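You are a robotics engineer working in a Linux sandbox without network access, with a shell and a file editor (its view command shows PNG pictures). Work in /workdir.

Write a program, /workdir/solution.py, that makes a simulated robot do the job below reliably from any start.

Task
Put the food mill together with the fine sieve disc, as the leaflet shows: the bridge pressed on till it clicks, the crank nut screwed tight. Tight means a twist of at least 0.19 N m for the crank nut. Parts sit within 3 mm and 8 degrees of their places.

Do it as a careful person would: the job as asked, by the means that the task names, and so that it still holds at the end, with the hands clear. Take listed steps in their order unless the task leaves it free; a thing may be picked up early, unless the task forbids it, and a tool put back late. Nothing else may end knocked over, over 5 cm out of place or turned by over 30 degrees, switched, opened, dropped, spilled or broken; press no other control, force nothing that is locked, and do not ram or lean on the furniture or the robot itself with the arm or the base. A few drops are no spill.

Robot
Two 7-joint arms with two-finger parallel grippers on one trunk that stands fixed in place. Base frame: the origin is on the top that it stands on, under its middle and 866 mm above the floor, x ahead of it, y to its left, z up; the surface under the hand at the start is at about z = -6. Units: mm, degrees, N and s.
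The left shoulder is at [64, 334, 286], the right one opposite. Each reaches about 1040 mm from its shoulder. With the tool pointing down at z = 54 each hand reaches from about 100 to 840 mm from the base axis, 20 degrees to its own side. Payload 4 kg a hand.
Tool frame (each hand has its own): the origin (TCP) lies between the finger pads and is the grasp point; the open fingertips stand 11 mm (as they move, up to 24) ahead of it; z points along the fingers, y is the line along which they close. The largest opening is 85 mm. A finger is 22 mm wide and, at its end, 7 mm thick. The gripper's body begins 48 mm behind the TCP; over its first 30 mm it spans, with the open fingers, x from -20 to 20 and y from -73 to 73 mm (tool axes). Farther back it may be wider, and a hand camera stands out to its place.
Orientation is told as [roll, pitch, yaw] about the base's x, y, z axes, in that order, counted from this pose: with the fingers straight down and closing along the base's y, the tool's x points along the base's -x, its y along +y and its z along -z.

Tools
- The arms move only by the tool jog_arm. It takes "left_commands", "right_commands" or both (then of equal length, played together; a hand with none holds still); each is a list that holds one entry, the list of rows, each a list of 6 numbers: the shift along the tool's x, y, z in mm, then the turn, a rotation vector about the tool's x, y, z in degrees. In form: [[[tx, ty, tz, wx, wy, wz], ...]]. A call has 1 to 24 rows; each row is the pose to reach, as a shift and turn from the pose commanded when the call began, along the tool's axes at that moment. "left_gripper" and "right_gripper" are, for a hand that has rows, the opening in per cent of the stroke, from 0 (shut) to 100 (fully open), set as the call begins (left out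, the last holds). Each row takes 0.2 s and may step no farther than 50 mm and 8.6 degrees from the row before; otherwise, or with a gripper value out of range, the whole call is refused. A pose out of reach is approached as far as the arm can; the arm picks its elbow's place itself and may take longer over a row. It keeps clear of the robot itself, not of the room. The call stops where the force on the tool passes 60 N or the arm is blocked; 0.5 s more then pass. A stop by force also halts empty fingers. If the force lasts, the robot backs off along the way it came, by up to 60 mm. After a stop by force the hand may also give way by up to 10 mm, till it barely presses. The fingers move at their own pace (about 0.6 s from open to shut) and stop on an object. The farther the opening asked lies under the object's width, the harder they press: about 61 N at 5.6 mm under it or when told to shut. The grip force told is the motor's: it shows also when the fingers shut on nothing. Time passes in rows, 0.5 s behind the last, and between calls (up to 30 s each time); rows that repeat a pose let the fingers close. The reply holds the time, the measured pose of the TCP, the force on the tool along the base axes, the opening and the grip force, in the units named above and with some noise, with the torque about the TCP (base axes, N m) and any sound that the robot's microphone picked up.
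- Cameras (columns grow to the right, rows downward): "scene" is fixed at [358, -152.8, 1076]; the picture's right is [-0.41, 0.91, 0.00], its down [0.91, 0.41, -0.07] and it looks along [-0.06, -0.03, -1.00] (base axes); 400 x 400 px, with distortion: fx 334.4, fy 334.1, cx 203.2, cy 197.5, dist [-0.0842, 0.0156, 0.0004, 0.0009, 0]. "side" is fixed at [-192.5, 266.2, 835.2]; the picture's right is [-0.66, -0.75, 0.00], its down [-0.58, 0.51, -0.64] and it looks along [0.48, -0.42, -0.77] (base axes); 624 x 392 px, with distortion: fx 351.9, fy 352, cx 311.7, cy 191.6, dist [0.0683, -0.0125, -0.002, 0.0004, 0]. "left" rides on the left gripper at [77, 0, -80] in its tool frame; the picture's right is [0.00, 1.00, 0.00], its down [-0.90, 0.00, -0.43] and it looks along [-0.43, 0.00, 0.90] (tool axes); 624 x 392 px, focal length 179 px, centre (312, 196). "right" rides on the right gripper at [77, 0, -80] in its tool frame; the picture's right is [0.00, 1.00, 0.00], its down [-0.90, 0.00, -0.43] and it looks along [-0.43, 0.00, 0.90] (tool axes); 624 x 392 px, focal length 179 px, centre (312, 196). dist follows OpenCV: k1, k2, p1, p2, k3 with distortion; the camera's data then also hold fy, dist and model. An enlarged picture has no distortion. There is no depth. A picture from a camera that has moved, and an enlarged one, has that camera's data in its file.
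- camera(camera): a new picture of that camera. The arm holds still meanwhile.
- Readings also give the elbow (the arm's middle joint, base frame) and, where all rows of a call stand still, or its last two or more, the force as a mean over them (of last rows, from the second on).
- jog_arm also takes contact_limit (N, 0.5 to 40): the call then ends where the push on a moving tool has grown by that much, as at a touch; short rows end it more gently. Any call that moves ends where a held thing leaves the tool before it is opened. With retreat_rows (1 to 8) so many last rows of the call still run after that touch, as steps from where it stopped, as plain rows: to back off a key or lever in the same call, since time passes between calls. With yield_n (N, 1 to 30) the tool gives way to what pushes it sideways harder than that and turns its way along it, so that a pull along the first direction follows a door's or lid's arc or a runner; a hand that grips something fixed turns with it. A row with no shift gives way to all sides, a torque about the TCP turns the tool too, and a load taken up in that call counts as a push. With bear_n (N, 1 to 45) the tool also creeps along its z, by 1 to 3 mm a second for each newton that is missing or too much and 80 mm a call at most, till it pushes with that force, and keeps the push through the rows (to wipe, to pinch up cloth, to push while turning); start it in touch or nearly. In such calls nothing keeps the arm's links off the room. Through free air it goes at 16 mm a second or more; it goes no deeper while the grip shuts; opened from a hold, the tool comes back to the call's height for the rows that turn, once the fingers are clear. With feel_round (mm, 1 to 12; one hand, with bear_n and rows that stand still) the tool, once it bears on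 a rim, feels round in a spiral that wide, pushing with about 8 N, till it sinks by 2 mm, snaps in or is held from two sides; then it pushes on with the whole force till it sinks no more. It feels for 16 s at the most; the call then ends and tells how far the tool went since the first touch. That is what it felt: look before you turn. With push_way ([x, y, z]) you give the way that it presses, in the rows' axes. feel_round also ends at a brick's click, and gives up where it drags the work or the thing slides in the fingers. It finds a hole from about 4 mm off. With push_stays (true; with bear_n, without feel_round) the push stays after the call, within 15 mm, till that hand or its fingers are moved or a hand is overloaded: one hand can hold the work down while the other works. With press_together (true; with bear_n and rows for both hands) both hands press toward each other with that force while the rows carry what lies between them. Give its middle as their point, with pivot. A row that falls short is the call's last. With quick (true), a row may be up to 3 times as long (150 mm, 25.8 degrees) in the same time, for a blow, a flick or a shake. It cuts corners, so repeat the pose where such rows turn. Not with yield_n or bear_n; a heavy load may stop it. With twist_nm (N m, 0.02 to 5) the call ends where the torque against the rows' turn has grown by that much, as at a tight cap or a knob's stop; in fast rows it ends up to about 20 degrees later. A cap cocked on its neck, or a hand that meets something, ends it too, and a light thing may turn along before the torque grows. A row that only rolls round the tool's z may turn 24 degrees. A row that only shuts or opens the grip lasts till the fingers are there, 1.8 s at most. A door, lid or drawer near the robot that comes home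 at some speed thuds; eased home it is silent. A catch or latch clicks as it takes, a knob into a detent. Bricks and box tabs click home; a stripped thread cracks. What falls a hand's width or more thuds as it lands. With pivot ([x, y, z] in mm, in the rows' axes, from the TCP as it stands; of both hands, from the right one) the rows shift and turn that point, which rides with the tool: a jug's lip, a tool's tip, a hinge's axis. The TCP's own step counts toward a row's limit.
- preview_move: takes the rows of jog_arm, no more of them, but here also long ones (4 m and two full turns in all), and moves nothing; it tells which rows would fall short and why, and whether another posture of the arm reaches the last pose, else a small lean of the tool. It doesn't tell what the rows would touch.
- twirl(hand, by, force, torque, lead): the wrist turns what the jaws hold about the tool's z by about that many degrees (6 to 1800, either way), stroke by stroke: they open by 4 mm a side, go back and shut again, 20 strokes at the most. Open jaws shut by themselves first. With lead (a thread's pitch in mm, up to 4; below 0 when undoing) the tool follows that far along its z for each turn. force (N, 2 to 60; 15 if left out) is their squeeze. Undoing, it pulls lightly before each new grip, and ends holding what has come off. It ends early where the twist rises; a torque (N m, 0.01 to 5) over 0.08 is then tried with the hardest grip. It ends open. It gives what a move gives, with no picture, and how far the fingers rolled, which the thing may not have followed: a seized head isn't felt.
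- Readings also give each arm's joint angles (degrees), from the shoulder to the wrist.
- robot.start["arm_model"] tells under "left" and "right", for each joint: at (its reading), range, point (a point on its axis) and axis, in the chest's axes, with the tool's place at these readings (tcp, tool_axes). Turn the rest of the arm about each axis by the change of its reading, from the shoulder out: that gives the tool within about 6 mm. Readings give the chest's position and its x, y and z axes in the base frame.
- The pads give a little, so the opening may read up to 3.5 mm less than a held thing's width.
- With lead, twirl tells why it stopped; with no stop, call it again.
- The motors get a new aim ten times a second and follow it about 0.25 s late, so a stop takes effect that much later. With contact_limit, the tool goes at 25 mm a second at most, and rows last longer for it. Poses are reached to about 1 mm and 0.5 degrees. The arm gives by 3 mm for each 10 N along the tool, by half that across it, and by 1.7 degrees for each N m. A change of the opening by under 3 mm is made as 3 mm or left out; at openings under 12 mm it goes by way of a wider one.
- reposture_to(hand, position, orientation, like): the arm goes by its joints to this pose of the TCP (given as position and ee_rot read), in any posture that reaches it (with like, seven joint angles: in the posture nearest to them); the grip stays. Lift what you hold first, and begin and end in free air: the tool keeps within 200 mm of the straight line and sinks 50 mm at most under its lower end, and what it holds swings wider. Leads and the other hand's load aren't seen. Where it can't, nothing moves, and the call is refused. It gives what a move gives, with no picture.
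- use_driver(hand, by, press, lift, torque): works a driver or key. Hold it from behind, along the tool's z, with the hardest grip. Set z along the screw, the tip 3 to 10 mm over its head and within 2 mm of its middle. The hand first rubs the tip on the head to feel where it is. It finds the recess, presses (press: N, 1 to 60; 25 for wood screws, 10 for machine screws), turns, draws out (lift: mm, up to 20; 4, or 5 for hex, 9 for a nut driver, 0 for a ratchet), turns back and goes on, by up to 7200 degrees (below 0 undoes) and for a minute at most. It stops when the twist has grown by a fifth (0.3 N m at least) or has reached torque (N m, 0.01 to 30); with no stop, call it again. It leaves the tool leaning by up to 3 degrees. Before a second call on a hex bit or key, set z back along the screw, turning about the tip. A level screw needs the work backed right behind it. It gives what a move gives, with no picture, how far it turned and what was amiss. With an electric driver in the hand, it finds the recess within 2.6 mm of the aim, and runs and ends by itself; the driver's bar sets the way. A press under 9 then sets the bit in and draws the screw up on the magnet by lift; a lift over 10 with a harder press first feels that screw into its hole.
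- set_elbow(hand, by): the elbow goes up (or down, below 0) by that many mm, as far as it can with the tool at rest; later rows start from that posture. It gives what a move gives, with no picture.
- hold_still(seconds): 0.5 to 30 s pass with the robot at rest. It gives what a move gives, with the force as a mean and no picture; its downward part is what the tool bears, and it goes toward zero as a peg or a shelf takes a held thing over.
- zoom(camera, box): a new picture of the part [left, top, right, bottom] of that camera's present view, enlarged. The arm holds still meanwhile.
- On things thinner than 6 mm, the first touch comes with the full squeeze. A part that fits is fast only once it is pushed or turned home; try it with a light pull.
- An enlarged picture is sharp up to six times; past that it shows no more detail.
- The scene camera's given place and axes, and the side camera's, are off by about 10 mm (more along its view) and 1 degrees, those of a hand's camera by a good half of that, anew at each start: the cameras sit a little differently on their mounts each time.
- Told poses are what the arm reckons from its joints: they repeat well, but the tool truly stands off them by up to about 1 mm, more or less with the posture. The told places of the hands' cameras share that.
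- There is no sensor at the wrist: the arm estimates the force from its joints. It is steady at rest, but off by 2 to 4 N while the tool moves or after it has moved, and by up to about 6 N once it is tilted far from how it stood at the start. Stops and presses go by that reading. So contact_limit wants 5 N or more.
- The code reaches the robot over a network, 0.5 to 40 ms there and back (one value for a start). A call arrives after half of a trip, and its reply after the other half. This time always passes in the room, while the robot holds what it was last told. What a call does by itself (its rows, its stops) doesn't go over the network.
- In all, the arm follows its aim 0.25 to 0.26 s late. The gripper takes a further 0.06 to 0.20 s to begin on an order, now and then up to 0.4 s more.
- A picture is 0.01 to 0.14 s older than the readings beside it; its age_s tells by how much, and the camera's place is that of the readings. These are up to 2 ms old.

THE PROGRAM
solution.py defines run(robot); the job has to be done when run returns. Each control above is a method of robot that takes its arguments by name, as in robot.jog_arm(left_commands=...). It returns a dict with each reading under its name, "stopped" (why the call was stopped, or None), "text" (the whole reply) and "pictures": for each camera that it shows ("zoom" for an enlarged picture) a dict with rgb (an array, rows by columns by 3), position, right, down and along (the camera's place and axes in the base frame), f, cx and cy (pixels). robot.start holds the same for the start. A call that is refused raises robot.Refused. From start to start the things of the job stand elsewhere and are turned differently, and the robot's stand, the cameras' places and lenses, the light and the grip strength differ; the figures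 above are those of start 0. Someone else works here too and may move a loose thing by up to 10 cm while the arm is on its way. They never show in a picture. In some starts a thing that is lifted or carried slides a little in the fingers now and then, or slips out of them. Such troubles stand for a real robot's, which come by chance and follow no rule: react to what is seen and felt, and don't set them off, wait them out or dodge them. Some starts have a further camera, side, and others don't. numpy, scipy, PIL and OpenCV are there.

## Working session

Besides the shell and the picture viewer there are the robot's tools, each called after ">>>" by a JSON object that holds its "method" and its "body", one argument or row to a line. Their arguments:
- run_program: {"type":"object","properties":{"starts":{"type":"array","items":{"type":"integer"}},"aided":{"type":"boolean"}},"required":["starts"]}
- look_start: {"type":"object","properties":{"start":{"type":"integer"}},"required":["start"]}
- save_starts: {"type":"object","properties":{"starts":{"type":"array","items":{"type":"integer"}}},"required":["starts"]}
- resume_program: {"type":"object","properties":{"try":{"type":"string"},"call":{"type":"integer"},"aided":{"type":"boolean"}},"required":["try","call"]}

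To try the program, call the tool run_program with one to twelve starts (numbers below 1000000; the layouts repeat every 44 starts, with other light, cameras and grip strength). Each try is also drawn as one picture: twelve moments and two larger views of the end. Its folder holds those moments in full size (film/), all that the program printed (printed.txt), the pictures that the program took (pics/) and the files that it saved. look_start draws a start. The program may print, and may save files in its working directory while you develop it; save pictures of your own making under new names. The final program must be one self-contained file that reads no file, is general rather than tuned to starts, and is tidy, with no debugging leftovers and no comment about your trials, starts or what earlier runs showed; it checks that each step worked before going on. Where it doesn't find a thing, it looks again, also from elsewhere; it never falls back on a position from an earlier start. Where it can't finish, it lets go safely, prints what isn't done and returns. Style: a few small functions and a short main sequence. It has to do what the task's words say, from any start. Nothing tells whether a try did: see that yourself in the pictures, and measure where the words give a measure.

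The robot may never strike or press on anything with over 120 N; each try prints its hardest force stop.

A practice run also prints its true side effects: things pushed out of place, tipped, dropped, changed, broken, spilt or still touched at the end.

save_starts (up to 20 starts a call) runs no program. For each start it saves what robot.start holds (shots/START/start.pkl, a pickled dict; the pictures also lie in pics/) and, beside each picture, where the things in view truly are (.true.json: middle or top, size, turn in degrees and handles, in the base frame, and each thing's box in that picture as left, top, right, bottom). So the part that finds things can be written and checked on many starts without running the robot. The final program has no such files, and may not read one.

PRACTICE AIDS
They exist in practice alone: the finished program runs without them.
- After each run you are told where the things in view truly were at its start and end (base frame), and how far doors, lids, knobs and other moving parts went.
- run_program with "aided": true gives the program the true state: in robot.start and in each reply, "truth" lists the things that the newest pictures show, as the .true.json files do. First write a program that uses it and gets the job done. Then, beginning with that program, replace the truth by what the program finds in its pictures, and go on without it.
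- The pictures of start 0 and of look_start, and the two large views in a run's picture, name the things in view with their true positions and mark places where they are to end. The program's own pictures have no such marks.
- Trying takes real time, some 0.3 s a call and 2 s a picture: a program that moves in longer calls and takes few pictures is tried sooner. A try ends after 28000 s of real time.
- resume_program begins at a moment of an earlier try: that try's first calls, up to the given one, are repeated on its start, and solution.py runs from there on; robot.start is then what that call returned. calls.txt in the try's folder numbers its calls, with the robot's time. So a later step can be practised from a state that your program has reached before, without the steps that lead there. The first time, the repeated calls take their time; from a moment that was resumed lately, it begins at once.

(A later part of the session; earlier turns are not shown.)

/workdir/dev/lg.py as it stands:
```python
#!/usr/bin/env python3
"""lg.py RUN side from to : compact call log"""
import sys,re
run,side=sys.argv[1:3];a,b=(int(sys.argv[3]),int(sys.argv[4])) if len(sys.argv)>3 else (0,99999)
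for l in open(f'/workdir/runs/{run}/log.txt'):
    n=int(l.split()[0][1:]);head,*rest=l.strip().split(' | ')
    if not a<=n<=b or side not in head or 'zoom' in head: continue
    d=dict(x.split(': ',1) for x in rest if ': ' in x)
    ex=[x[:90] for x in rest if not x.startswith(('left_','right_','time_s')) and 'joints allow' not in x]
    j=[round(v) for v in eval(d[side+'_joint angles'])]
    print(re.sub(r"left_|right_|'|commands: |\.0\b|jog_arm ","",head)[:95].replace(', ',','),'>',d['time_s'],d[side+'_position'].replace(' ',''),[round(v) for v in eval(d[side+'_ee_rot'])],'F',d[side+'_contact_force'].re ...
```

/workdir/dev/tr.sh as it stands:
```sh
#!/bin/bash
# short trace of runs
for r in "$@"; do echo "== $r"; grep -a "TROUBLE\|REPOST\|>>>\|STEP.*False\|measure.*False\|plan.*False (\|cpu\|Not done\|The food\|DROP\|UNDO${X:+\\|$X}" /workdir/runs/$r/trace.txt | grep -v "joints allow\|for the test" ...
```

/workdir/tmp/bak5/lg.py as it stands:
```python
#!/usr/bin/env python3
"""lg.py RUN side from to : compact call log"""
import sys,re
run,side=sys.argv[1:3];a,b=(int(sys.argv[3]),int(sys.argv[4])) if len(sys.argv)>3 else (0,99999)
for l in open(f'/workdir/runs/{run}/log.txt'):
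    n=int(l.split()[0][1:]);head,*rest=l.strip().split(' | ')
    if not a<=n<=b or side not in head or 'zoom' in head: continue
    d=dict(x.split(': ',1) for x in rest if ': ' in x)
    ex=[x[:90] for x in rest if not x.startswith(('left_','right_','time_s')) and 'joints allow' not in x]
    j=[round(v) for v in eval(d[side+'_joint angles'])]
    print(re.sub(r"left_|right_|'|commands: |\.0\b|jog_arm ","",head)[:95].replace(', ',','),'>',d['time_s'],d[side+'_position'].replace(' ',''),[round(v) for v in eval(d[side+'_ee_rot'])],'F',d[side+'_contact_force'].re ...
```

>>> {"method": "run_program", "body": {
  "starts": [83,61,62,65]
}}

```text
start 83: the program ran to its end; ended at 1400 s after 648 calls; force stops 0; side effects: none; picture: runs/035_start83/film.png
truly, at the start (base frame, mm): food mill pan middle [299.0, 91.0, 51.0], turned 93.0 degrees; fine sieve disc middle [222.0, 306.0, 25.0], turned 133.0 degrees; mill paddle middle [241.0, -122.0, 59.0], turned -76.0 degrees; mill crank middle [269.0, -247.0, 39.0], turned -96.0 degrees; mill bridge middle [368.0, -198.0, 24.0], turned -96.0 degrees; crank nut middle [118.0, -196.0, 9.0], turned 120.0 degrees; nutcracker lever middle [668.0, 199.0, 215.0], turned to -0.0 degrees (shut 0.0, open 62.0); food mill leaflet middle [549.0, -75.0, 130.0], turned -96.0 degrees; food mill right board middle [281.0, -188.0, 18.0], turned -96.0 degrees; food mill left board middle [339.0, 353.0, 3.0], turned -96.0 degrees; nut mill crank middle [665.0, -212.0, 94.0], turned to 0.0 degrees (shut 0.0, open 360.0); hazelnut cup middle [211.0, -389.0, 35.0], turned -126.0 degrees; coarse sieve disc middle [403.0, 399.0, 25.0], turned -96.0 degrees
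truly, at the end (base frame, mm): food mill pan middle [299.0, 93.0, 51.0], turned 93.0 degrees; fine sieve disc middle [255.0, 91.0, 39.0], turned -161.0 degrees; mill paddle middle [244.0, 91.0, 75.0], turned 88.0 degrees; mill crank middle [223.0, 89.0, 123.0], turned -177.0 degrees; mill bridge middle [255.0, 90.0, 97.0], turned -87.0 degrees; crank nut middle [254.0, 90.0, 121.0], turned -67.0 degrees; juice glass middle [300.0, 551.0, 40.0], turned 84.0 degrees; muesli bowl middle [394.0, -536.0, 27.0], turned 84.0 degrees; oat cup middle [193.0, -548.0, 35.0], turned -126.0 degrees; hazelnut cup middle [211.0, -389.0, 35.0], turned -126.0 degrees; coarse sieve disc middle [403.0, 399.0, 25.0], turned -96.0 degrees; raclette pan middle [336.0, 749.0, 8.0], turned -6.0 degrees; oat flaker crank middle [624.0, -590.0, 94.0], turned to 0.0 degrees (shut 0.0, open 360.0); raclette pan middle [433.0, 739.0, 8.0], turned -6.0 degrees; raclette pan middle [238.0, 760.0, 8.0], turned -6.0 degrees; food mill left board middle [339.0, 353.0, 3.0], turned -96.0 degrees
truly, parts that move: nutcracker lever turns from 0 (shut) to 62 (open) degrees: -0 at the start, -0 to -0 on the way, -0 at the end; nut mill crank turns from 0 (shut) to 360 (open) degrees: 0 at the start, 0 to 0 on the way, 0 at the end; citrus press lever turns from 0 (shut) to 65 (open) degrees: -0 at the start, -0 to -0 on the way, -0 at the end; oat flaker crank turns from 0 (shut) to 360 (open) degrees: 0 at the start, 0 to 0 on the way, 0 at the end
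solution.py:662: RuntimeWarning: Mean of empty slice.
  red = max(view.sample(redness(view), apply(T, shape.reds)).mean() for view in views) > 0.4
  ret = ret.dtype.type(ret / rcount)
The food mill is put together.

start 61: the program ran to its end; ended at 2078 s after 769 calls; force stops 0; side effects: none; picture: runs/035_start61/film.png
truly, at the start (base frame, mm): food mill pan middle [335.0, 11.0, 51.0], turned -84.0 degrees; fine sieve disc middle [156.0, 192.0, 25.0], turned 126.0 degrees; mill paddle middle [332.0, -197.0, 59.0], turned -58.0 degrees; mill crank middle [394.0, -317.0, 40.0], turned -78.0 degrees; mill bridge middle [466.0, -237.0, 24.0], turned -78.0 degrees; crank nut middle [244.0, -296.0, 10.0], turned -132.0 degrees; nutcracker lever middle [652.0, 222.0, 207.0], turned to -0.0 degrees (shut 0.0, open 62.0); hazelnut cup middle [382.0, -471.0, 35.0], turned -110.0 degrees; muesli bowl middle [599.0, -560.0, 24.0], turned 100.0 degrees; oat cup middle [410.0, -628.0, 35.0], turned -110.0 degrees; food mill leaflet middle [631.0, -115.0, 130.0], turned -81.0 degrees; nutcracker middle [621.0, 217.0, 35.0], turned -80.0 degrees; food mill left board middle [286.0, 274.0, 4.0], turned -81.0 degrees; food mill right board middle [386.0, -253.0, 19.0], turned -78.0 degrees; oat flaker crank middle [836.0, -547.0, 95.0], turned to 0.0 degrees (shut 0.0, open 360.0); coarse sieve disc middle [340.0, 337.0, 25.0], turned -81.0 degrees
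truly, at the end (base frame, mm): food mill pan middle [333.0, 10.0, 51.0], turned -83.0 degrees; fine sieve disc middle [377.0, 15.0, 40.0], turned 89.0 degrees; mill paddle middle [377.0, 26.0, 75.0], turned 2.0 degrees; mill crank middle [376.0, 45.0, 123.0], turned 91.0 degrees; mill bridge middle [377.0, 15.0, 97.0], turned 97.0 degrees; crank nut middle [236.0, -298.0, 10.0], turned -78.0 degrees; citrus press lever middle [615.0, 470.0, 336.0], turned to -0.0 degrees (shut 0.0, open 65.0); oat cup middle [410.0, -628.0, 35.0], turned -110.0 degrees; hazelnut cup middle [382.0, -471.0, 35.0], turned -110.0 degrees; spinner lid middle [563.0, 755.0, 157.0], turned to -0.0 degrees (shut 0.0, open 100.0); juice glass middle [202.0, 456.0, 43.0], turned 100.0 degrees; raclette pan middle [276.0, 674.0, 9.0], turned 10.0 degrees; raclette pan middle [372.0, 691.0, 9.0], turned 10.0 degrees; spinner basket middle [564.0, 755.0, 80.0], turned to -0.0 degrees (shut 0.0, open 360.0); coarse sieve disc middle [340.0, 337.0, 25.0], turned -81.0 degrees; salad spinner crank middle [594.0, 588.0, 28.0], turned to -0.0 degrees (shut 0.0, open 360.0)
truly, parts that move: nutcracker lever turns from 0 (shut) to 62 (open) degrees: -0 at the start, -0 to -0 on the way, -0 at the end; oat flaker crank turns from 0 (shut) to 360 (open) degrees: 0 at the start, 0 to 0 on the way, 0 at the end; citrus press lever turns from 0 (shut) to 65 (open) degrees: -0 at the start, -0 to -0 on the way, -0 at the end; spinner lid turns from 0 (shut) to 100 (open) degrees: -0 at the start, -0 to -0 on the way, -0 at the end; spinner basket turns from 0 (shut) to 360 (open) degrees: -0 at the start, -0 to -0 on the way, -0 at the end; salad spinner crank turns from 0 (shut) to 360 (open) degrees: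 -0 at the start, -0 to -0 on the way, -0 at the end
solution.py:662: RuntimeWarning: Mean of empty slice.
  red = max(view.sample(redness(view), apply(T, shape.reds)).mean() for view in views) > 0.4
  ret = ret.dtype.type(ret / rcount)
Not done: put on the crank nut; screw the crank nut tight; turn the crank away from the handle

start 62: the program ran to its end; ended at 1752 s after 732 calls; force stops 0; side effects: none; picture: runs/035_start62/film.png
truly, at the start (base frame, mm): food mill pan middle [339.0, 66.0, 48.0], turned -104.0 degrees; fine sieve disc middle [297.0, 275.0, 21.0], turned -173.0 degrees; mill paddle middle [255.0, -111.0, 55.0], turned -85.0 degrees; mill crank middle [258.0, -244.0, 35.0], turned -105.0 degrees; mill bridge middle [357.0, -205.0, 20.0], turned -105.0 degrees; crank nut middle [115.0, -208.0, 0.0], turned 9.0 degrees; food mill leaflet middle [569.0, -121.0, 126.0], turned -104.0 degrees; nutcracker lever middle [708.0, 141.0, 192.0], turned to -0.0 degrees (shut 0.0, open 62.0); food mill left board middle [408.0, 343.0, -1.0], turned -102.0 degrees; coarse sieve disc middle [479.0, 380.0, 21.0], turned -102.0 degrees; food mill right board middle [279.0, -184.0, 14.0], turned -105.0 degrees; nutcracker middle [679.0, 148.0, 29.0], turned -104.0 degrees; citrus press lever middle [779.0, 381.0, 338.0], turned to -0.0 degrees (shut 0.0, open 65.0); hazelnut cup middle [182.0, -383.0, 31.0], turned -134.0 degrees; muesli bowl middle [345.0, -552.0, 21.0], turned 76.0 degrees; oat flaker crank middle [566.0, -637.0, 91.0], turned to 0.0 degrees (shut 0.0, open 360.0)
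truly, at the end (base frame, mm): food mill pan middle [336.0, 67.0, 48.0], turned -104.0 degrees; fine sieve disc middle [378.0, 56.0, 36.0], turned 103.0 degrees; mill paddle middle [390.0, 52.0, 72.0], turned -111.0 degrees; mill crank middle [410.0, 49.0, 120.0], turned -15.0 degrees; mill bridge middle [379.0, 57.0, 94.0], turned 76.0 degrees; crank nut middle [380.0, 57.0, 118.0], turned 127.0 degrees; juice glass middle [395.0, 537.0, 36.0], turned 76.0 degrees; muesli bowl middle [345.0, -552.0, 21.0], turned 76.0 degrees; oat cup middle [145.0, -538.0, 31.0], turned -134.0 degrees; raclette pan middle [361.0, 752.0, 5.0], turned -14.0 degrees; hazelnut cup middle [182.0, -383.0, 31.0], turned -134.0 degrees; raclette pan middle [456.0, 729.0, 5.0], turned -14.0 degrees; coarse sieve disc middle [479.0, 380.0, 21.0], turned -102.0 degrees; food mill left board middle [408.0, 343.0, -1.0], turned -102.0 degrees
truly, parts that move: nutcracker lever turns from 0 (shut) to 62 (open) degrees: -0 at the start, -0 to -0 on the way, -0 at the end; citrus press lever turns from 0 (shut) to 65 (open) degrees: -0 at the start, -0 to -0 on the way, -0 at the end; oat flaker crank turns from 0 (shut) to 360 (open) degrees: 0 at the start, 0 to 0 on the way, 0 at the end
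solution.py:662: RuntimeWarning: Mean of empty slice.
  red = max(view.sample(redness(view), apply(T, shape.reds)).mean() for view in views) > 0.4
  ret = ret.dtype.type(ret / rcount)
The food mill is put together.

start 65: the program ran to its end; ended at 2282 s after 1045 calls; force stops 0; side effects: none; picture: runs/035_start65/film.png
truly, at the start (base frame, mm): food mill pan middle [293.0, 112.0, 44.0], turned -101.0 degrees; fine sieve disc middle [248.0, 342.0, 19.0], turned 170.0 degrees; mill paddle middle [254.0, -73.0, 51.0], turned -80.0 degrees; mill crank middle [272.0, -204.0, 32.0], turned -100.0 degrees; mill bridge middle [375.0, -159.0, 17.0], turned -100.0 degrees; crank nut middle [79.0, -147.0, -2.0], turned 97.0 degrees; nutcracker lever middle [697.0, 216.0, 188.0], turned to -0.0 degrees (shut 0.0, open 62.0); food mill leaflet middle [586.0, -53.0, 124.0], turned -102.0 degrees; food mill right board middle [288.0, -144.0, 11.0], turned -100.0 degrees; nutcracker middle [668.0, 222.0, 26.0], turned -100.0 degrees; food mill left board middle [349.0, 385.0, -2.0], turned -95.0 degrees; hazelnut cup middle [204.0, -339.0, 29.0], turned -130.0 degrees; coarse sieve disc middle [415.0, 431.0, 19.0], turned -95.0 degrees; citrus press lever middle [752.0, 460.0, 329.0], turned to -0.0 degrees (shut 0.0, open 65.0)
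truly, at the end (base frame, mm): food mill pan middle [293.0, 113.0, 44.0], turned -102.0 degrees; fine sieve disc middle [335.0, 105.0, 33.0], turned 23.0 degrees; mill paddle middle [346.0, 101.0, 68.0], turned -109.0 degrees; mill crank middle [366.0, 97.0, 116.0], turned -14.0 degrees; mill bridge middle [335.0, 105.0, 90.0], turned 78.0 degrees; crank nut middle [337.0, 105.0, 114.0], turned -15.0 degrees; juice glass middle [360.0, 592.0, 31.0], turned 80.0 degrees; muesli bowl middle [377.0, -498.0, 19.0], turned 80.0 degrees; oat cup middle [176.0, -496.0, 29.0], turned -130.0 degrees; oat flaker crank middle [603.0, -569.0, 88.0], turned to 0.0 degrees (shut 0.0, open 360.0); coarse sieve disc middle [415.0, 431.0, 19.0], turned -95.0 degrees; food mill left board middle [349.0, 385.0, -2.0], turned -95.0 degrees; hazelnut cup middle [204.0, -339.0, 29.0], turned -130.0 degrees; raclette pan middle [313.0, 805.0, 2.0], turned -10.0 degrees; raclette pan middle [410.0, 788.0, 2.0], turned -10.0 degrees; citrus press lever middle [752.0, 460.0, 329.0], turned to -0.0 degrees (shut 0.0, open 65.0)
truly, parts that move: nutcracker lever turns from 0 (shut) to 62 (open) degrees: -0 at the start, -0 to -0 on the way, -0 at the end; citrus press lever turns from 0 (shut) to 65 (open) degrees: -0 at the start, -0 to -0 on the way, -0 at the end; oat flaker crank turns from 0 (shut) to 360 (open) degrees: 0 at the start, 0 to 0 on the way, 0 at the end
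solution.py:662: RuntimeWarning: Mean of empty slice.
  red = max(view.sample(redness(view), apply(T, shape.reds)).mean() for view in views) > 0.4
  ret = ret.dtype.type(ret / rcount)
The food mill is put together.
```

```bash
cd /workdir; X="plan nut" W=170 bash dev/tr.sh $(ls runs | grep ^035)
```

```text
== 035_start61
[ 310 #123] measure paddle False
[ 346 #143] TROUBLE it slides in the fingers 
 >>> [ 515 #225] jog_arm 8 the right tool went since the first touch: [-2.1, 0.3, -0.4]
 >>> [ 565 #242] jog_arm 15 heard: snap
 >>> [ 634 #263] jog_arm heard: thud
 >>> [ 634 #263] jog_arm stopped in row 11 (right hand): the held thing left the tool; the commanded pose is now the measured one
[ 637 #263] TROUBLE it slipped out of the fingers 
[ 651 #272] measure crank False
[ 729 #298] plan crank False ('right', ([60.6, -9.9, 39.3]), 'lean 38/45 cost 35.0', '[ 425.6 -152.8 17.4] up[ 0.96 -0.25 0.12] h-104.7', '->', '[ 334.3 -272.8 4.3] up[0.
[ 912 #377] plan nut False ('right', ([ 5.2, 19.4, 10.2]), 'lean 23/17 cost 5.0', '[ 250.9 -294.1 7.9] up[-0.88 -0.19 0.44] h-78.0', '->', '[ 288. -279.5 17.4] up[ 0. -1.
[ 931 #382] TROUBLE something is in the way of the fingers 
[ 1001 #406] plan nut False ('right', ([-5.2, 19.4, 10.2]), 'lean 22/17 cost 5.1', '[ 250.7 -293.8 9.1] up[-0.89 -0.19 0.41] h-78.2', '->', '[ 288. -292.4 17.4] up[0. 1. 
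[ 1017 #411] TROUBLE something is in the way of the fingers 
[ 1103 #440] plan nut False ('right', ([ 0. , 17.6, 2.9]), 'lean 36/15 cost 6.1', '[ 251.5 -294.5 8. ] up[-0.91 -0.2 0.36] h-77.7', '->', '[ 288. -279.8 17.4] up[ 0. -1. 
[ 1120 #445] TROUBLE something is in the way of the fingers 
[ 1189 #469] plan nut False ('left', ([ 0. , 20.3, 2.6]), 'lean 1/0 cost 16.7', '[ 247.3 -295.1 9.8] up[-0.98 -0.21 0.02] h-77.9', '->', '[ 288. -301.8 17.4] up[0. 1. 0.]
[ 1214 #477] TROUBLE something is in the way of the fingers 
[ 1279 #500] TROUBLE no hand can take it as it lies 
[ 1334 #519] plan nut False ('right', ([ 0. , 16.9, 0.6]), 'lean 22/23 cost 2.6', '[ 248.4 -294. 10.5] up[-0.98 -0.2 -0.01] h-78.3', '->', '[ 280. -279.4 17.4] up[ 0. -1.
[ 1370 #530] TROUBLE something is in the way of the fingers 
[ 1435 #554] plan nut False ('right', ([-4.9, 18.5, -0.8]), 'lean 41/40 cost 8.5', '[ 247.2 -295.2 10.2] up[-0.98 -0.21 0.02] h-78.0', '->', '[ 280. -293.8 17.4] up[0. 1.
[ 1451 #559] TROUBLE something is in the way of the fingers 
[ 1520 #583] plan nut False ('right', ([ 4.9, 18.5, -0.8]), 'lean 40/40 cost 9.1', '[ 247.3 -295.1 10.5] up[-0.98 -0.22 0.01] h-77.3', '->', '[ 288. -288.5 17.4] up[ 0. -
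[ 1536 #588] TROUBLE something is in the way of the fingers 
[ 1613 #614] TROUBLE no hand can take it as it lies 
[ 1694 #639] plan nut False ('right', ([ 0. , 16.9, 0.6]), 'lean 23/23 cost 5.2', '[ 244.1 -296.1 9.7] up[-0.98 -0.19 0.01] h-79.0', '->', '[ 280. -289.5 17.4] up[ 0. -1.
[ 1709 #644] TROUBLE something is in the way of the fingers 
[ 1780 #668] plan nut False ('right', ([ 0. , 12.9, -5.3]), 'lean 45/45 cost 9.4', '[ 244.2 -295.9 10.6] up[-0.98 -0.2 0.01] h-78.4', '->', '[ 280. -302.6 17.4] up[0. 1. 
[ 1800 #674] TROUBLE something is in the way of the fingers 
[ 1882 #701] plan nut False ('left', ([-4.7, 17.5, 5.2]), 'lean 18/20 cost 13.1', '[ 242.4 -296.6 9.7] up[-0.98 -0.2 0.03] h-78.5', '->', '[ 280. -302.8 21. ] up[ 0. 0.93
[ 1908 #709] TROUBLE something is in the way of the fingers 
[ 1970 #732] TROUBLE no hand can take it as it lies 
[ 2041 #756] plan nut False ('right', ([ 0. , 16.9, 0.6]), 'lean 21/23 cost 5.0', '[ 243.4 -295.6 10.2] up[-0.98 -0.2 -0.03] h-78.5', '->', '[ 280. -281. 17.4] up[ 0. -1.
[ 2069 #764] TROUBLE something is in the way of the fingers 
[ 2069 #764] STEP put on the crank nut False
Not done: put on the crank nut; screw the crank nut tight; turn the crank away from the handle
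cpu 731
== 035_start62
 >>> [ 496 #208] jog_arm 35 heard: snap
 >>> [ 589 #243] jog_arm 8 the right tool went since the first touch: [1.7, 3.3, -8.1]
 >>> [ 589 #243] jog_arm 8 stopped in row 4 (right hand): it sank and bears again, or is held from two sides; the commanded pose is now the measured one
 >>> [ 598 #244] jog_arm 8 the right tool went since the first touch: [-1.9, 1.2, -11.0]
 >>> [ 598 #244] jog_arm 8 stopped in row 4 (right hand): it sank and bears again, or is held from two sides; the commanded pose is now the measured one
[ 640 #265] measure nut False [-0.64, -0.21, -0.45]
[ 693 #277] measure nut False [-0.29, -0.37, 0.03]
[ 768 #294] plan nut True ('right', ([-0. , -7.7, 26.4]), 'lean 23/23 cost 10.9', '[ 115. -208.5 -6.6] up[0.2 0.4] h149.9', '->', '[380.9 54.6 115.8] up[0. 0.] h-14.2')
[ 808 #300] TROUBLE something is in the way of the fingers 
[ 882 #325] plan nut True ('right', ([ 5.6, -9.6, 27. ]), 'lean 32/30 cost 12.9', '[ 114.6 -208.1 -7. ] up[ 2.3 -0.6] h75.6', '->', '[380.8 54.5 115.8] up[0. 0.] h-14.2')
[ 902 #330] TROUBLE something is in the way of the fingers 
[ 998 #360] plan nut True ('right', ([ 7.9, 7.9, 27. ]), 'lean 29/30 cost 12.8', '[ 114.8 -208.1 -6.9] up[ 1.1 -0.9] h48.7', '->', '[380.8 54.7 116. ] up[0. 0.] h-149.2')
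[ 1019 #366] TROUBLE something is in the way of the fingers 
[ 1093 #391] plan nut True ('right', ([10.7, -2.9, 27. ]), 'lean 30/30 cost 13.0', '[ 114.7 -208.2 -6.9] up[ 1. -0.8] h52.2', '->', '[380.7 54.6 116. ] up[0. 0.] h-59.2')
[ 1113 #396] TROUBLE something is in the way of the fingers 
[ 1214 #429] plan nut False ('right', ([ 2.2, -8.1, 26.8]), 'lean 39/38 cost 9.5', '[ 114.6 -207.9 -6.7] up[ 1.8 -1.1] h58.5', '->', '[ 288. -183.9 -0.7] up[0. 0.] h180.0
[ 1315 #466] plan nut True ('right', ([ 0.6, -2.3, 25.8]), 'lean 8/8 cost 0.6', '[ 286.6 -185.2 5. ] up[ 0.5 -0.5] h44.8', '->', '[380.8 54.6 115.8] up[0. 0.] h-14.2')
The food mill is put together.
cpu 487
== 035_start65
[ 354 #150] TROUBLE it is stuck 
[ 426 #195] TROUBLE it is stuck 
[ 503 #241] TROUBLE it is stuck 
[ 581 #287] TROUBLE it is stuck 
[ 659 #333] TROUBLE it is stuck 
[ 738 #379] TROUBLE it is stuck 
[ 816 #425] TROUBLE it is stuck 
 >>> [ 888 #469] jog_arm stopped in row 4 (left hand): the held thing left the tool; the commanded pose is now the measured one
[ 890 #469] TROUBLE it slipped out of the fingers 
[ 1016 #528] measure bridge False
[ 1029 #535] measure bridge False
[ 1040 #541] measure bridge False
[ 1054 #548] measure bridge False
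 >>> [ 1210 #612] jog_arm 15 heard: snap
[ 1259 #621] measure crank False
[ 1282 #630] measure crank False
[ 1311 #642] measure crank False
[ 1321 #648] measure crank False
[ 1376 #664] measure crank False
[ 1518 #693] measure crank False
[ 1798 #779] measure nut False [-0.04, -0.05, -0.05]
[ 1852 #793] plan nut True ('left', ([-0. , 0. , 25.8]), 'lean 9/0 cost 0.9', '[ 78.2 -148.6 -8.9] up[3.1 7.9] h158.3', '->', '[335. 104.2 112.3] up[0. 0.] h78.8')
The food mill is put together.
cpu 803
== 035_start83
 >>> [ 420 #178] jog_arm stopped in row 6 (right hand): the held thing left the tool; the commanded pose is now the measured one
[ 422 #178] TROUBLE it slipped out of the fingers 
 >>> [ 485 #215] jog_arm heard: snap
[ 656 #283] plan nut False ('right', ([-4.7, 17.6, 17.7]), 'lean 23/56 cost 12.7', '[ 125.2 -193. 3.2] up[-0.8 -0.24 0.54] h-73.3', '->', '[ 272. -179.3 5.7] up[ 0. 19.6]
 >>> [ 682 #293] jog_arm stopped in row 3 (right hand): the held thing left the tool; the commanded pose is now the measured one
[ 684 #293] TROUBLE it slipped out of the fingers 
[ 716 #309] measure nut False [0.4, 0.21, 0.13]
[ 834 #344] plan nut False ('right', ([ 0. , 11.1, 22.1]), 'lean 51/18 cost 8.0', '[ 116.5 -211.4 7. ] up[-0.99 0.1 0.02] h-95.7', '->', '[ 288. -185.1 5.7] up[ 0. -19.6]
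 >>> [ 860 #356] jog_arm right hand out of reach, approached as far as the arm can: row 7 (row 7: the arm would meet the robot's body; short by 7.0 mm and 0.0 degrees)
[ 955 #386] plan nut True ('right', ([ 0. , -0. , 25.9]), 'lean 2/0 cost 0.5', '[ 288.9 -187.3 9.6] up[ 2. -1.4] h54.8', '->', '[255.9 90. 119.3] up[0. 0.] h137.1')
The food mill is put together.
cpu 394
```

```bash
cd /workdir && sed -n '/#1[0-2][0-9]/,/#150/p' runs/035_start65/trace.txt | cut -c1-190 | tail -6; python3 dev/lg.py 035_start65 left 122 150 | cut -c1-150; sed -n '/#425/,/#793/p' runs/035_start65/trace.txt | grep -v "review\|check_load\|sightings \[\]" | cut -c1-170
```

```text
   fit [ 2272 #1042] review crank 0.80 [336.  105.1  96.3] up[ 2.  -0.5] h-13.5 d [ 0.5 -0.6  0.8  1.1  1.  -1.8]
   fit [ 2272 #1042] review nut 0.81 [336.2 106.2 108.1] up[ 2.4 -5.1] h1.3 d [ 1.  -0.3  0.3  3.1  0.6  0.7]
[ 2272 #1042] STEP turn the crank away from the handle True
[ 2282 #1045] STEP take the hands away True
The food mill is put together.
cpu 803
#122 {commands: (3,[0,0,0,0,0,0]),gripper: 33.140996638902415} > 306.9 [185.2,-74.4,309.9] [-7, -13, 31] F [-0.3,0.4,0.5] w 28.1
#123 {commands: (18,[-25.3,-16.3,111.2,-17.8,-1.2,-128.3])} > 311.1 [243.3,-76.0,210.0] [0, 0, 160] F [-0.3,0.6,-1.0] w 28.1
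#124 {contact_limit: 10,commands: (4,[-1.5,0.1,70.7,-0.3,-0.1,0])} > 314.6 [242.1,-74.7,139.5] [0, 0, 159] F [-0.5,0.6,1.5] w 27.8
#126 {contact_limit: 8,commands: (15,[0.4,-0.3,70,0.1,-0.1,-0.1])} > 318.7 [242.8,-75.2,69.6] [0, 0, 159] F [0.4,0.4,1.2] w 27.8
#127 {commands: (3,[0,0,0,0,0,0]),gripper: 20.19982016831418} > 320.1 [242.8,-75.2,69.5] [0, 0, 159] F [0.4,0.5,1.2] w 16.6
#128 {commands: (3,[0,0,0,0,0,0]),gripper: 0} > 321.4 [242.7,-75.2,69.6] [0, 0, 159] F [-0.1,0.7,1.1] w 14.1
#129 {commands: (4,[0.1,-0,-10,0,0,-0])} > 322.9 [243.1,-74.2,79.1] [0, 0, 159] F [-0.2,0.6,-9.0] w 14.1
#130 {commands: (4,[-0,1.1,9.5,-0.1,0.4,-0])} > 324.2 [242.6,-75.8,70.6] [0, 0, 159] F [-1.0,0.6,-6.5] w 14.1
#131 {commands: (4,[-0.1,-0.6,1,-0.1,-0.2,-20])} > 325.5 [242.9,-75.8,70.8] [0, 0, 180] F [-0.9,0.8,-2.3] w 14.1
#132 {commands: (7,[-0.2,-0.6,1.2,0.2,-0.2,40.1])} > 327.5 [243.3,-75.4,70.4] [0, 0, 139] F [1.7,-0.5,0.0] w 14.1
#133 {commands: (4,[-0.6,0.2,0.8,-0.2,0,-20.1])} > 328.8 [242.2,-74.8,69.8] [0, 0, 160] F [1.0,-0.9,0.0] w 14.1
#134 {commands: (4,[0.7,0.3,-9.8,0.3,-0,0.1])} > 330.1 [242.4,-75.1,76.7] [0, 0, 160] F [0.1,0.9,-9.7] w 14.1
#135 {commands: (3,[0.3,0,7.1,-0.2,0.5,0.1])} > 331.2 [243.0,-75.3,70.0] [0, 1, 159] F [0.1,0.0,-6.3] w 14.1
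#136 {commands: (4,[-0.3,0,0.4,0.4,-0.2,-20.4])} > 332.6 [242.8,-76.1,70.8] [0, 0, 179] F [-0.5,-0.3,-4.6] w 14.1
#137 {commands: (6,[-0.1,-0.9,1.2,0.1,-0.1,39.9])} > 334.3 [242.9,-74.4,70.8] [-1, 0, 140] F [0.9,0.0,-0.7] w 14.1
#138 {commands: (4,[0.4,0.8,1.2,-0.5,-0.2,-19.4])} > 335.6 [242.4,-74.6,70.8] [0, 0, 159] F [0.0,2.6,4.2] w 14.1
#139 {commands: (4,[0.5,0.5,-8.8,0.1,0.1,-0.5])} > 336.9 [241.9,-75.0,75.3] [0, 0, 159] F [-1.1,0.6,-9.3] w 14.1
#140 {commands: (3,[0.8,-0.1,5.7,-0.2,0.5,-0])} > 338.1 [243.2,-76.1,70.8] [0, 1, 160] F [-1.7,0.6,-4.6] w 14.1
#141 {commands: (4,[-0.8,-0.7,1.2,0.3,-0.7,-19.8])} > 339.4 [243.3,-75.6,71.0] [0, 0, 179] F [-0.4,-2.1,-1.3] w 14.1
#142 {commands: (6,[-0.6,-0.4,1.4,0.3,0.3,39.7])} > 341.1 [243.6,-74.1,70.9] [-1, 0, 140] F [2.1,1.3,1.6] w 14.1
#143 {commands: (4,[0,1.4,1.3,-0.5,-0.1,-19.3])} > 342.4 [242.0,-75.1,70.7] [0, 0, 158] F [0.2,3.6,3.4] w 14.1
#144 {commands: (4,[0.8,-0.2,-8.9,-0.1,-0.1,-0.9])} > 343.9 [241.9,-75.0,74.5] [0, 0, 160] F [-0.4,1.6,-10.6] w 14.1
#145 {commands: (3,[0.8,-0.1,4.9,0.1,0.4,0.3])} > 345.1 [243.7,-75.8,70.9] [0, 0, 160] F [-1.0,1.3,-4.7] w 14.1
#146 {commands: (4,[-1.2,-0.2,1.3,0.3,-0.1,-19.6])} > 346.4 [241.8,-76.1,71.2] [0, 0, 179] F [0.1,-1.9,-0.7] w 14.1
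#147 {commands: (6,[0.9,-0.9,1.6,0,-0.2,39.4])} > 348.1 [243.2,-73.8,70.8] [0, 0, 140] F [-0.6,1.5,0.6] w 14.1
#148 {commands: (4,[0.5,1.4,1.2,-0.2,0.5,-19.6])} > 349.4 [243.3,-75.1,70.7] [0, 0, 159] F [-0.4,1.8,4.6] w 14.1
#149 {commands: (3,[0,0,0,0,0,0]),gripper: 27.176470588235293} > 351.6 [243.2,-74.6,70.7] [0, 0, 159] F [-0.9,0.0,-0.9] w 22.9
#150 {commands: (8,[0,-0,-60,0,0,-0])} > 353.7 [242.0,-75.5,126.0] [0, 0, 159] F [-0.3,-0.1,-2.4] w 22.9
[  816 #425] TROUBLE it is stuck ['run', 'run', 'attempt', 'put_on', 'pick', 'lift']
put in the paddle: it is stuck
[  833 #436] measure paddle True
[  844 #442] plan paddle True ('left', array([ 0. ,  0. , 53.7]), 'lean 1/0 cost 0.1', '[257.  -74.7  18.2] up[-1.1 -0.2] h-54.3', '->', '[335.9 103.3  33.4] up[0. 0.] h0
   fit [  855 #446] still_there paddle 0.93 [257.  -74.9  18.5] up[-1.  -0.2] h-54.0 d [ 0.2 -0.2  0.3 -0.  -0.   0.2]
   >>> [  888 #469] jog_arm  stopped in row 4 (left hand): the held thing left the tool; the commanded pose is now the measured one
[  890 #469] TROUBLE it slipped out of the fingers ['put_on', 'pick', 'lift', 'move', 'jog', '_n', 'note']
put in the paddle: it slipped out of the fingers
[  907 #480] measure paddle True
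[  918 #486] plan paddle True ('left', array([ 0. ,  0. , 53.7]), 'lean 2/0 cost 0.1', '[275.  -75.   17.6] up[-0.8  1.5] h-58.6', '->', '[335.8 103.5  33.3] up[0. 0.] h0
   fit [  930 #490] still_there paddle 0.93 [274.7 -74.7  18.7] up[-0.8  0.9] h-59.2 d [-0.4 -0.2  1.   0.4  0.5 -0.6]
[  940 #497] picked paddle 14.1 of 14.2 slid [-0.1  0.3 -0.8  0.7  0.1 -1.5]
   fit [  946 #501] still_there pan 0.91 [335.6 103.2  85.9] up[0.1 0.2] h-101.4 d [ 0.3 -0.1 -0.3  0.  -0.1  0.1]
   fit [  952 #505] still_there pan 0.89 [335.7 103.4  85.6] up[0.1 0.1] h-101.4 d [-0.2  0.  -0.3 -0.   0.1 -0. ]
[  963 #512] lowered 0.2 off [-0.3  0.1  0.2  0.2 -0.1 -0.3] F [-0.6  0.   0.9]
[  978 #522] STEP put in the paddle True
[  978 #522] sightings [([375, -159, 12], 0.98), ([510, 337, 11], 0.6), ([461, 58, 10], 0.55), ([52, 563, -4], 0.58)]
[ 1016 #528] measure bridge False
[ 1029 #535] measure bridge False
[ 1040 #541] measure bridge False
[ 1054 #548] measure bridge False
[ 1079 #559] sightings [([413, -146, 11], 0.68)]
[ 1121 #566] measure bridge True
[ 1121 #566] plan bridge True ('right', array([-0. ,  0. , 18.7]), 'lean 2/0 cost 0.2', '[ 413.1 -146.5   11.5] up[ 1.8 -0.2] h85.0', '->', '[335.6 103.5  86. ] up[0. 0.]
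   fit [ 1141 #573] still_there bridge 0.98 [ 413.1 -145.3   11.9] up[ 1.8 -0.3] h85.3 d [ 1.2  0.2  0.3 -0.  -0.   0.3]
[ 1152 #580] picked bridge 24.4 of 24.6 slid [-0.5  0.2  0.7  0.6  0.5 -0. ]
   fit [ 1162 #585] still_there pan 0.96 [335.2 104.3  86.5] up[0.  0.2] h-101.2 d [-0.7 -0.6  0.4  0.1 -0.   0.2]
   fit [ 1167 #589] still_there pan 0.94 [335.1 104.2  86.5] up[0.1 0.1] h-101.2 d [ 0.1 -0.   0.1 -0.   0.1 -0. ]
[ 1178 #595] lowered 1.2 off [ 0.1 -0.   1.2 -0.4  0.4  0.1] F [-1.7 -2.   1. ]
[ 1191 #605] STEP put on the bridge True
   fit [ 1202 #609] still_there pan 0.95 [335.6 104.4  86.8] up[-0.   0.1] h-101.1 d [0.1 0.4 0.5 0.1 0.  0.1]
   >>> [ 1210 #612] jog_arm 15 heard: snap
[ 1215 #613] STEP press the bridge till it clicks True
[ 1217 #614] sightings [([278, -173, 8], 0.82), ([237, 134, 9], 0.65), ([170, 114, 21], 0.64), ([384, -178, 7], 0.54)]
[ 1259 #621] measure crank False
[ 1282 #630] measure crank False
[ 1311 #642] measure crank False
[ 1321 #648] measure crank False
[ 1338 #658] sightings [([369, 96, 26], 0.61)]
[ 1376 #664] measure crank False
[ 1476 #686] sightings [([328, 77, 29], 0.52)]
[ 1518 #693] measure crank False
[ 1683 #730] sightings [([318, -169, 9], 0.85)]
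[ 1724 #737] measure crank True
[ 1724 #737] plan crank True ('right', array([ 0. , -0. , 24.6]), 'lean 1/0 cost 0.4', '[ 318.3 -169.2    9.9] up[-1.  -0.1] h-94.4', '->', '[335.1 104.2  95.7] up[0. 0.]
   fit [ 1735 #741] still_there crank 0.89 [ 318.4 -168.7   10.1] up[-0.9 -0.2] h-94.5 d [-0.5  0.1  0.2 -0.1  0.1 -0.1]
[ 1745 #748] picked crank 22.9 of 22.7 slid [ 0.3 -0.1 -0.4 -1.   0.5 -0.1]
   fit [ 1755 #753] still_there pan 0.94 [335.4 104.4  86.8] up[-0.1  0.2] h-101.2 d [ 0.  -0.2 -0.   0.  -0.  -0.1]
   fit [ 1760 #757] still_there pan 0.91 [335.4 104.2  86.7] up[0.  0.2] h-101.2 d [ 0.2 -0.  -0.  -0.  -0.1  0. ]
[ 1767 #760] lowered -0.2 off [ 0.1 -0.6 -0.2  0.  -0.3  0.2] F [-2.4 -2.4  0.5]
[ 1780 #770] STEP put on the crank True
[ 1780 #770] sightings [([255, -222, -3], 0.83), ([80, -145, -3], 0.83), ([265, -165, -3], 0.79), ([210, -347, -3], 0.8)]
[ 1798 #779] measure nut False [-0.04, -0.05, -0.05]
[ 1852 #793] measure nut True [0.88, 0.73, 1.13]
```

```bash
cd /workdir && wc -l dev/*.py && cat dev/a_base.py dev/b_shapes.py
```

```text
    82 dev/a_base.py
   124 dev/b_shapes.py
   218 dev/c_vision.py
    34 dev/cal1.py
   176 dev/d_arm.py
    48 dev/dbg.py
    77 dev/dbg2.py
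   173 dev/e_scene.py
     5 dev/ed.py
    83 dev/explore_lib.py
   291 dev/f_task.py
   185 dev/g_main.py
   177 dev/geo.py
    18 dev/kin.py
    11 dev/lg.py
    69 dev/lib0.py
    17 dev/mont.py
    61 dev/off.py
    29 dev/res.py
    11 dev/util.py
  1889 total
import re
from collections import namedtuple
from contextlib import suppress
from functools import lru_cache, partial
from itertools import product

import cv2
import numpy as np
from numpy.linalg import inv, norm
from scipy.ndimage import map_coordinates
from scipy.optimize import differential_evolution
from scipy.spatial import ConvexHull, cKDTree
from scipy.spatial.transform import Rotation

X, Y, Z = np.eye(3)


class Trouble(Exception):
    """A step did not come out as it should."""


class Lost(Trouble):
    """A thing was looked for everywhere in vain."""


# ---------------------------------------------------------------- poses (4 x 4, mm and degrees)

def pose(place=(0, 0, 0), axes=np.eye(3)):
    T = np.eye(4)
    T[:3, :3], T[:3, 3] = axes, place
    return T


def nudge(six):
    """The pose for a shift and a rotation vector, or a stack of them."""
    T = np.tile(np.eye(4), six.shape[:-1] + (1, 1))
    T[..., :3, :3], T[..., :3, 3] = Rotation.from_rotvec(six[..., 3:6], degrees=True).as_matrix(), six[..., :3]
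    return T


def as_six(T):
    return np.r_[T[:3, 3], Rotation.from_matrix(T[:3, :3]).as_rotvec(degrees=True)]


def turn(axis, degrees):
    return nudge(np.r_[0, 0, 0, axis * degrees])


def apply(T, points):
    return points @ np.swapaxes(T[..., :3, :3], -1, -2) + T[..., None, :3, 3]


def unit(v):
    return v / (norm(v, axis=-1, keepdims=True) + 1e-12)


def angle(a, b):
    return np.degrees(np.arccos(np.clip((unit(a) * unit(b)).sum(-1), -1, 1)))


def heading(T):
    return np.degrees(np.arctan2(T[1, 0], T[0, 0]))


def swing(a, b):
    """The shortest turn that takes direction a to direction b."""
    return turn(unit(np.cross(a, b) + 1e-9 * X), angle(a, b))


def raised(T, height):
    """The pose, or stack of poses, lifted to that height if it lies lower."""
    T = T.copy()
    T[..., 2, 3] = np.maximum(T[..., 2, 3], height)
    return T


def enlarged(factor):
    return np.diag([factor, factor, factor, 1])


DOWN = turn(Y, 180)
YAWS = np.array([turn(Z, yaw) for yaw in range(0, 360, 15)])


# ---------------------------------------------------------------- shapes

class Shape:
    """Convex solids, lines drawn on them and plain screens; holds samples of the edges that a camera can see."""

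    def __init__(self, solids, lines=(), screens=(), reds=(), scale=1.0, spacing=1.0):
        self.reds = scale * np.reshape(reds, (-1, 3))
        hulls = [ConvexHull(points * scale) for points in (*solids, *screens)]
        self.faces = [np.unique(hull.equations.round(5), axis=0) for hull in hulls]
        self.corners = np.vstack([hull.points for hull in hulls])
        edges = [(a * scale, b * scale, facing, facing) for line, facing in lines for a, b in zip(line, line[1:])]
        for hull in hulls[:len(solids)]:
            normals = hull.equations[:, :3]
            edges += [(hull.points[corner[k - 1]], hull.points[corner[k - 2]], normals[i], normals[j])
                      for i, corner in enumerate(hull.simplices) for k, j in enumerate(hull.neighbors[i])
                      if j > i and normals[i] @ normals[j] < 0.9999]
        edges = np.array(edges, float)
        length = norm(edges[:, 1] - edges[:, 0], axis=1)
        run = np.arange(spacing / 2, length.sum(), spacing)
        i = np.searchsorted(length.cumsum(), run)
        self.ways, self.normals = unit(edges[i, 1] - edges[i, 0]), edges[i, 2:]
        self.points = edges[i, 1] - self.ways * (length.cumsum()[i] - run)[:, None]
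        self.middle = (self.corners.min(0) + self.corners.max(0)) / 2
        self.radius = norm(self.corners - self.middle, axis=1).max()
        bend = (self.normals[:, 0] * self.normals[:, 1]).sum(1)
        self.sharp = (bend < 0.67) | (bend > 0.9999)

    def hides(self, points, eye):
        hidden = np.zeros(len(points), bool)
        for faces in self.faces:
            here, there = (p @ faces[:, :3].T + faces[:, 3] + 0.1 for p in (points, eye))
            share = here / (here - there + 1e-12)
            hidden |= np.where(here > there, share, 0).max(1).clip(0) < np.where(here < there, share, 1).min(1).clip(max=1)
        return hidden

    def visible(self, eye):
        front = ((eye - self.points)[:, None] * self.normals).sum(-1) > 0
        shown = np.flatnonzero(front.any(1) & (self.sharp | ~front.all(1)))
        return shown[~self.hides(self.points[shown], eye)]

    def distance(self, points):
        return np.min([(points @ faces[:, :3].T + faces[:, 3]).max(-1) for faces in self.faces], axis=0)

    def rests(self, ups):
        """Its poses with each of these directions upward, the middle over the origin and the lowest point at height 0."""
        lying = [swing(up, Z) @ pose(-self.middle) for up in ups]
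        return [pose(-apply(T, self.corners)[:, 2].min() * Z) @ T for T in lying]


def ring(radius, z, x=0, span=(0, 360), count=48):
    a = np.radians(np.linspace(*span, count + 1))
    return np.c_[x + radius * np.cos(a), radius * np.sin(a), z + 0 * a]


def lathe(*profile, **how):
    return np.vstack([ring(radius, z, **how) for radius, z in profile])


def shell(*profile):
    return [lathe(*profile, span=(a, a + 15), count=1) for a in range(0, 360, 15)]


def box(xs, ys, zs):
    xs, ys = (v if isinstance(v, tuple) else (-v, v) for v in (xs, ys))
    return np.array([(x, y, z) for x in xs for y in ys for z in zs], float)


def mill_shapes(scale):
    """The parts as the leaflet draws them, each with z along the mill's axis."""
    blade = [ring(r, -9.2 + 27.2 * np.linspace(0, 1, 43) ** 1.5, span=(0, 210), count=42) for r in (12, 49)]
    vanes = [np.vstack([rim[[k, k + 3]] - drop * Z for rim in blade for drop in (0.3, 2.3)]) for k in range(0, 42, 3)]
    handle = apply(pose(-10 * Z) @ turn(X, 90), lathe((7.9, 98), (10.3, 150), (9, 170.5)))
    parts = {
        'pan': dict(
            solids=[box((78 * s, 103.7 * s), 11.9, (-3.9, 0)) for s in (1, -1)] + [handle]
            + [lathe((3, 0), (3, 9), (1.5, 12), x=x) for x in (94, -94)],
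            lines=[(ring(83, 0, span=(a + 9, a + 171)), Z) for a in (0, 180)]
            + [(ring(r, z, count=96), Z) for r, z in ((79.9, 0), (54, -60), (46.8, -72))],
            screens=shell((80.6, 0), (83, 0), (54.6, -60), (57, -60)) + shell((54.6, -60), (57, -60), (54.6, -75), (57, -75)),
            reds=box(3, tuple(range(-160, -105, 10)), [-10])),
        'disc': dict(
            solids=[lathe((53.2, 0.3), (53.2, 3), count=96), lathe((11, 3), (11, 16)), lathe((2.9, 16), (2.9, 29.3), (1.5, 32))]),
        'paddle': dict(
            solids=[lathe((12, 0), (12, 18)), lathe((7.5, 18), (7.5, 62), (5.8, 66)), box(3.5, 3.5, (66, 76.5)),
                    lathe((3, 76.5), (3, 85), (2, 86))],
            lines=[(np.vstack([blade[0][0], blade[1], blade[0][-1]]), facing) for facing in (Z, -Z)], screens=vanes),
        'bridge': dict(
            solids=[box(104, 12.9, (0.7, 6.05))] + [box((30 * s, 70.1 * s), 13.1, (5.6, 7.8)) for s in (1, -1)],
            lines=[(ring(r, z, x), facing) for r, x in ((8.2, 0), (3.7, 94), (3.7, -94)) for z, facing in ((6.05, Z), (0, -Z))],
            reds=box((-62, -50, -38, 38, 50, 62), 7, [7.8])),
        'crank': dict(
            solids=[box(12, 12, (0, 12)), box((11, 76), 8.9, (2.9, 8.9)), lathe((6.5, 8.9), (6.5, 17.5), x=64),
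                    lathe((6.5, 16.2), (11, 20.6), (11, 41.3), (6.6, 45.8), x=64)],
            lines=[(box(3.85, 3.85, [z])[[0, 1, 3, 2, 0]], facing) for z, facing in ((12, Z), (0, -Z))],
            reds=ring(6, 31, x=64, count=12)),
        'nut': dict(
            solids=[lathe((11, 3.2), (13.8, 4.4), (13.8, 12.9), (12.6, 14)), lathe((11, 0), (11, 3.2))],
            lines=[(ring(4.95, 14), Z), (ring(3.3, 14), Z), (ring(3.3, 0), -Z)], spacing=0.6)}
    return {name: Shape(**part, scale=scale) for name, part in parts.items()}


def fingertip(gap):
    """How far the fingertips stand ahead of the TCP at an opening."""
    return np.sqrt(57.8 ** 2 - (gap / 2 - 5.7) ** 2) - 33.6


@lru_cache(64)
def hand_shape(gap):
    """The gripper in the tool's frame; its lines are the edges of the finger pads."""
    tip, y = fingertip(gap), gap / 2
    heel = tip - 37.5
    lines = [np.array(line) for line in (
        [(11, y + 1.46, tip - 7), (11, y + 1.46, heel), (11, y + 6.57, heel), (11, y + 6.57, tip - 7)],
        [(11, y + 0.5, tip - 3.55), (11, y + 6, tip - 3.55)], [(-11, y, tip - 8), (-11, y, heel), (-11, y + 3, heel)])]
    finger = [box(11, (y, y + 7), (heel, tip)), box(7, (y, y + 14), (heel - 12, tip - 12)),
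              np.vstack([box(19, (y + 1, y + 14), [heel]), box(19, (5, 20), [-80])]),
              np.vstack([box(17, (y + 8, y + 36), [heel - 8]), box(17, (45, 72), [-75])])]
    body = [box(20, 38, (-80, -48)), box((-52, 38), 38, (-145, -78)), box((38, 95), 14, (-125, -98)),
            box((-46, 80), 46, (-310, -135))]
    both = np.array([[1, 1, 1], [1, -1, 1]])
    return Shape([], [(line * s, X) for line in lines for s in both], [f * s for f in finger for s in both] + body,
                 spacing=0.5)
```

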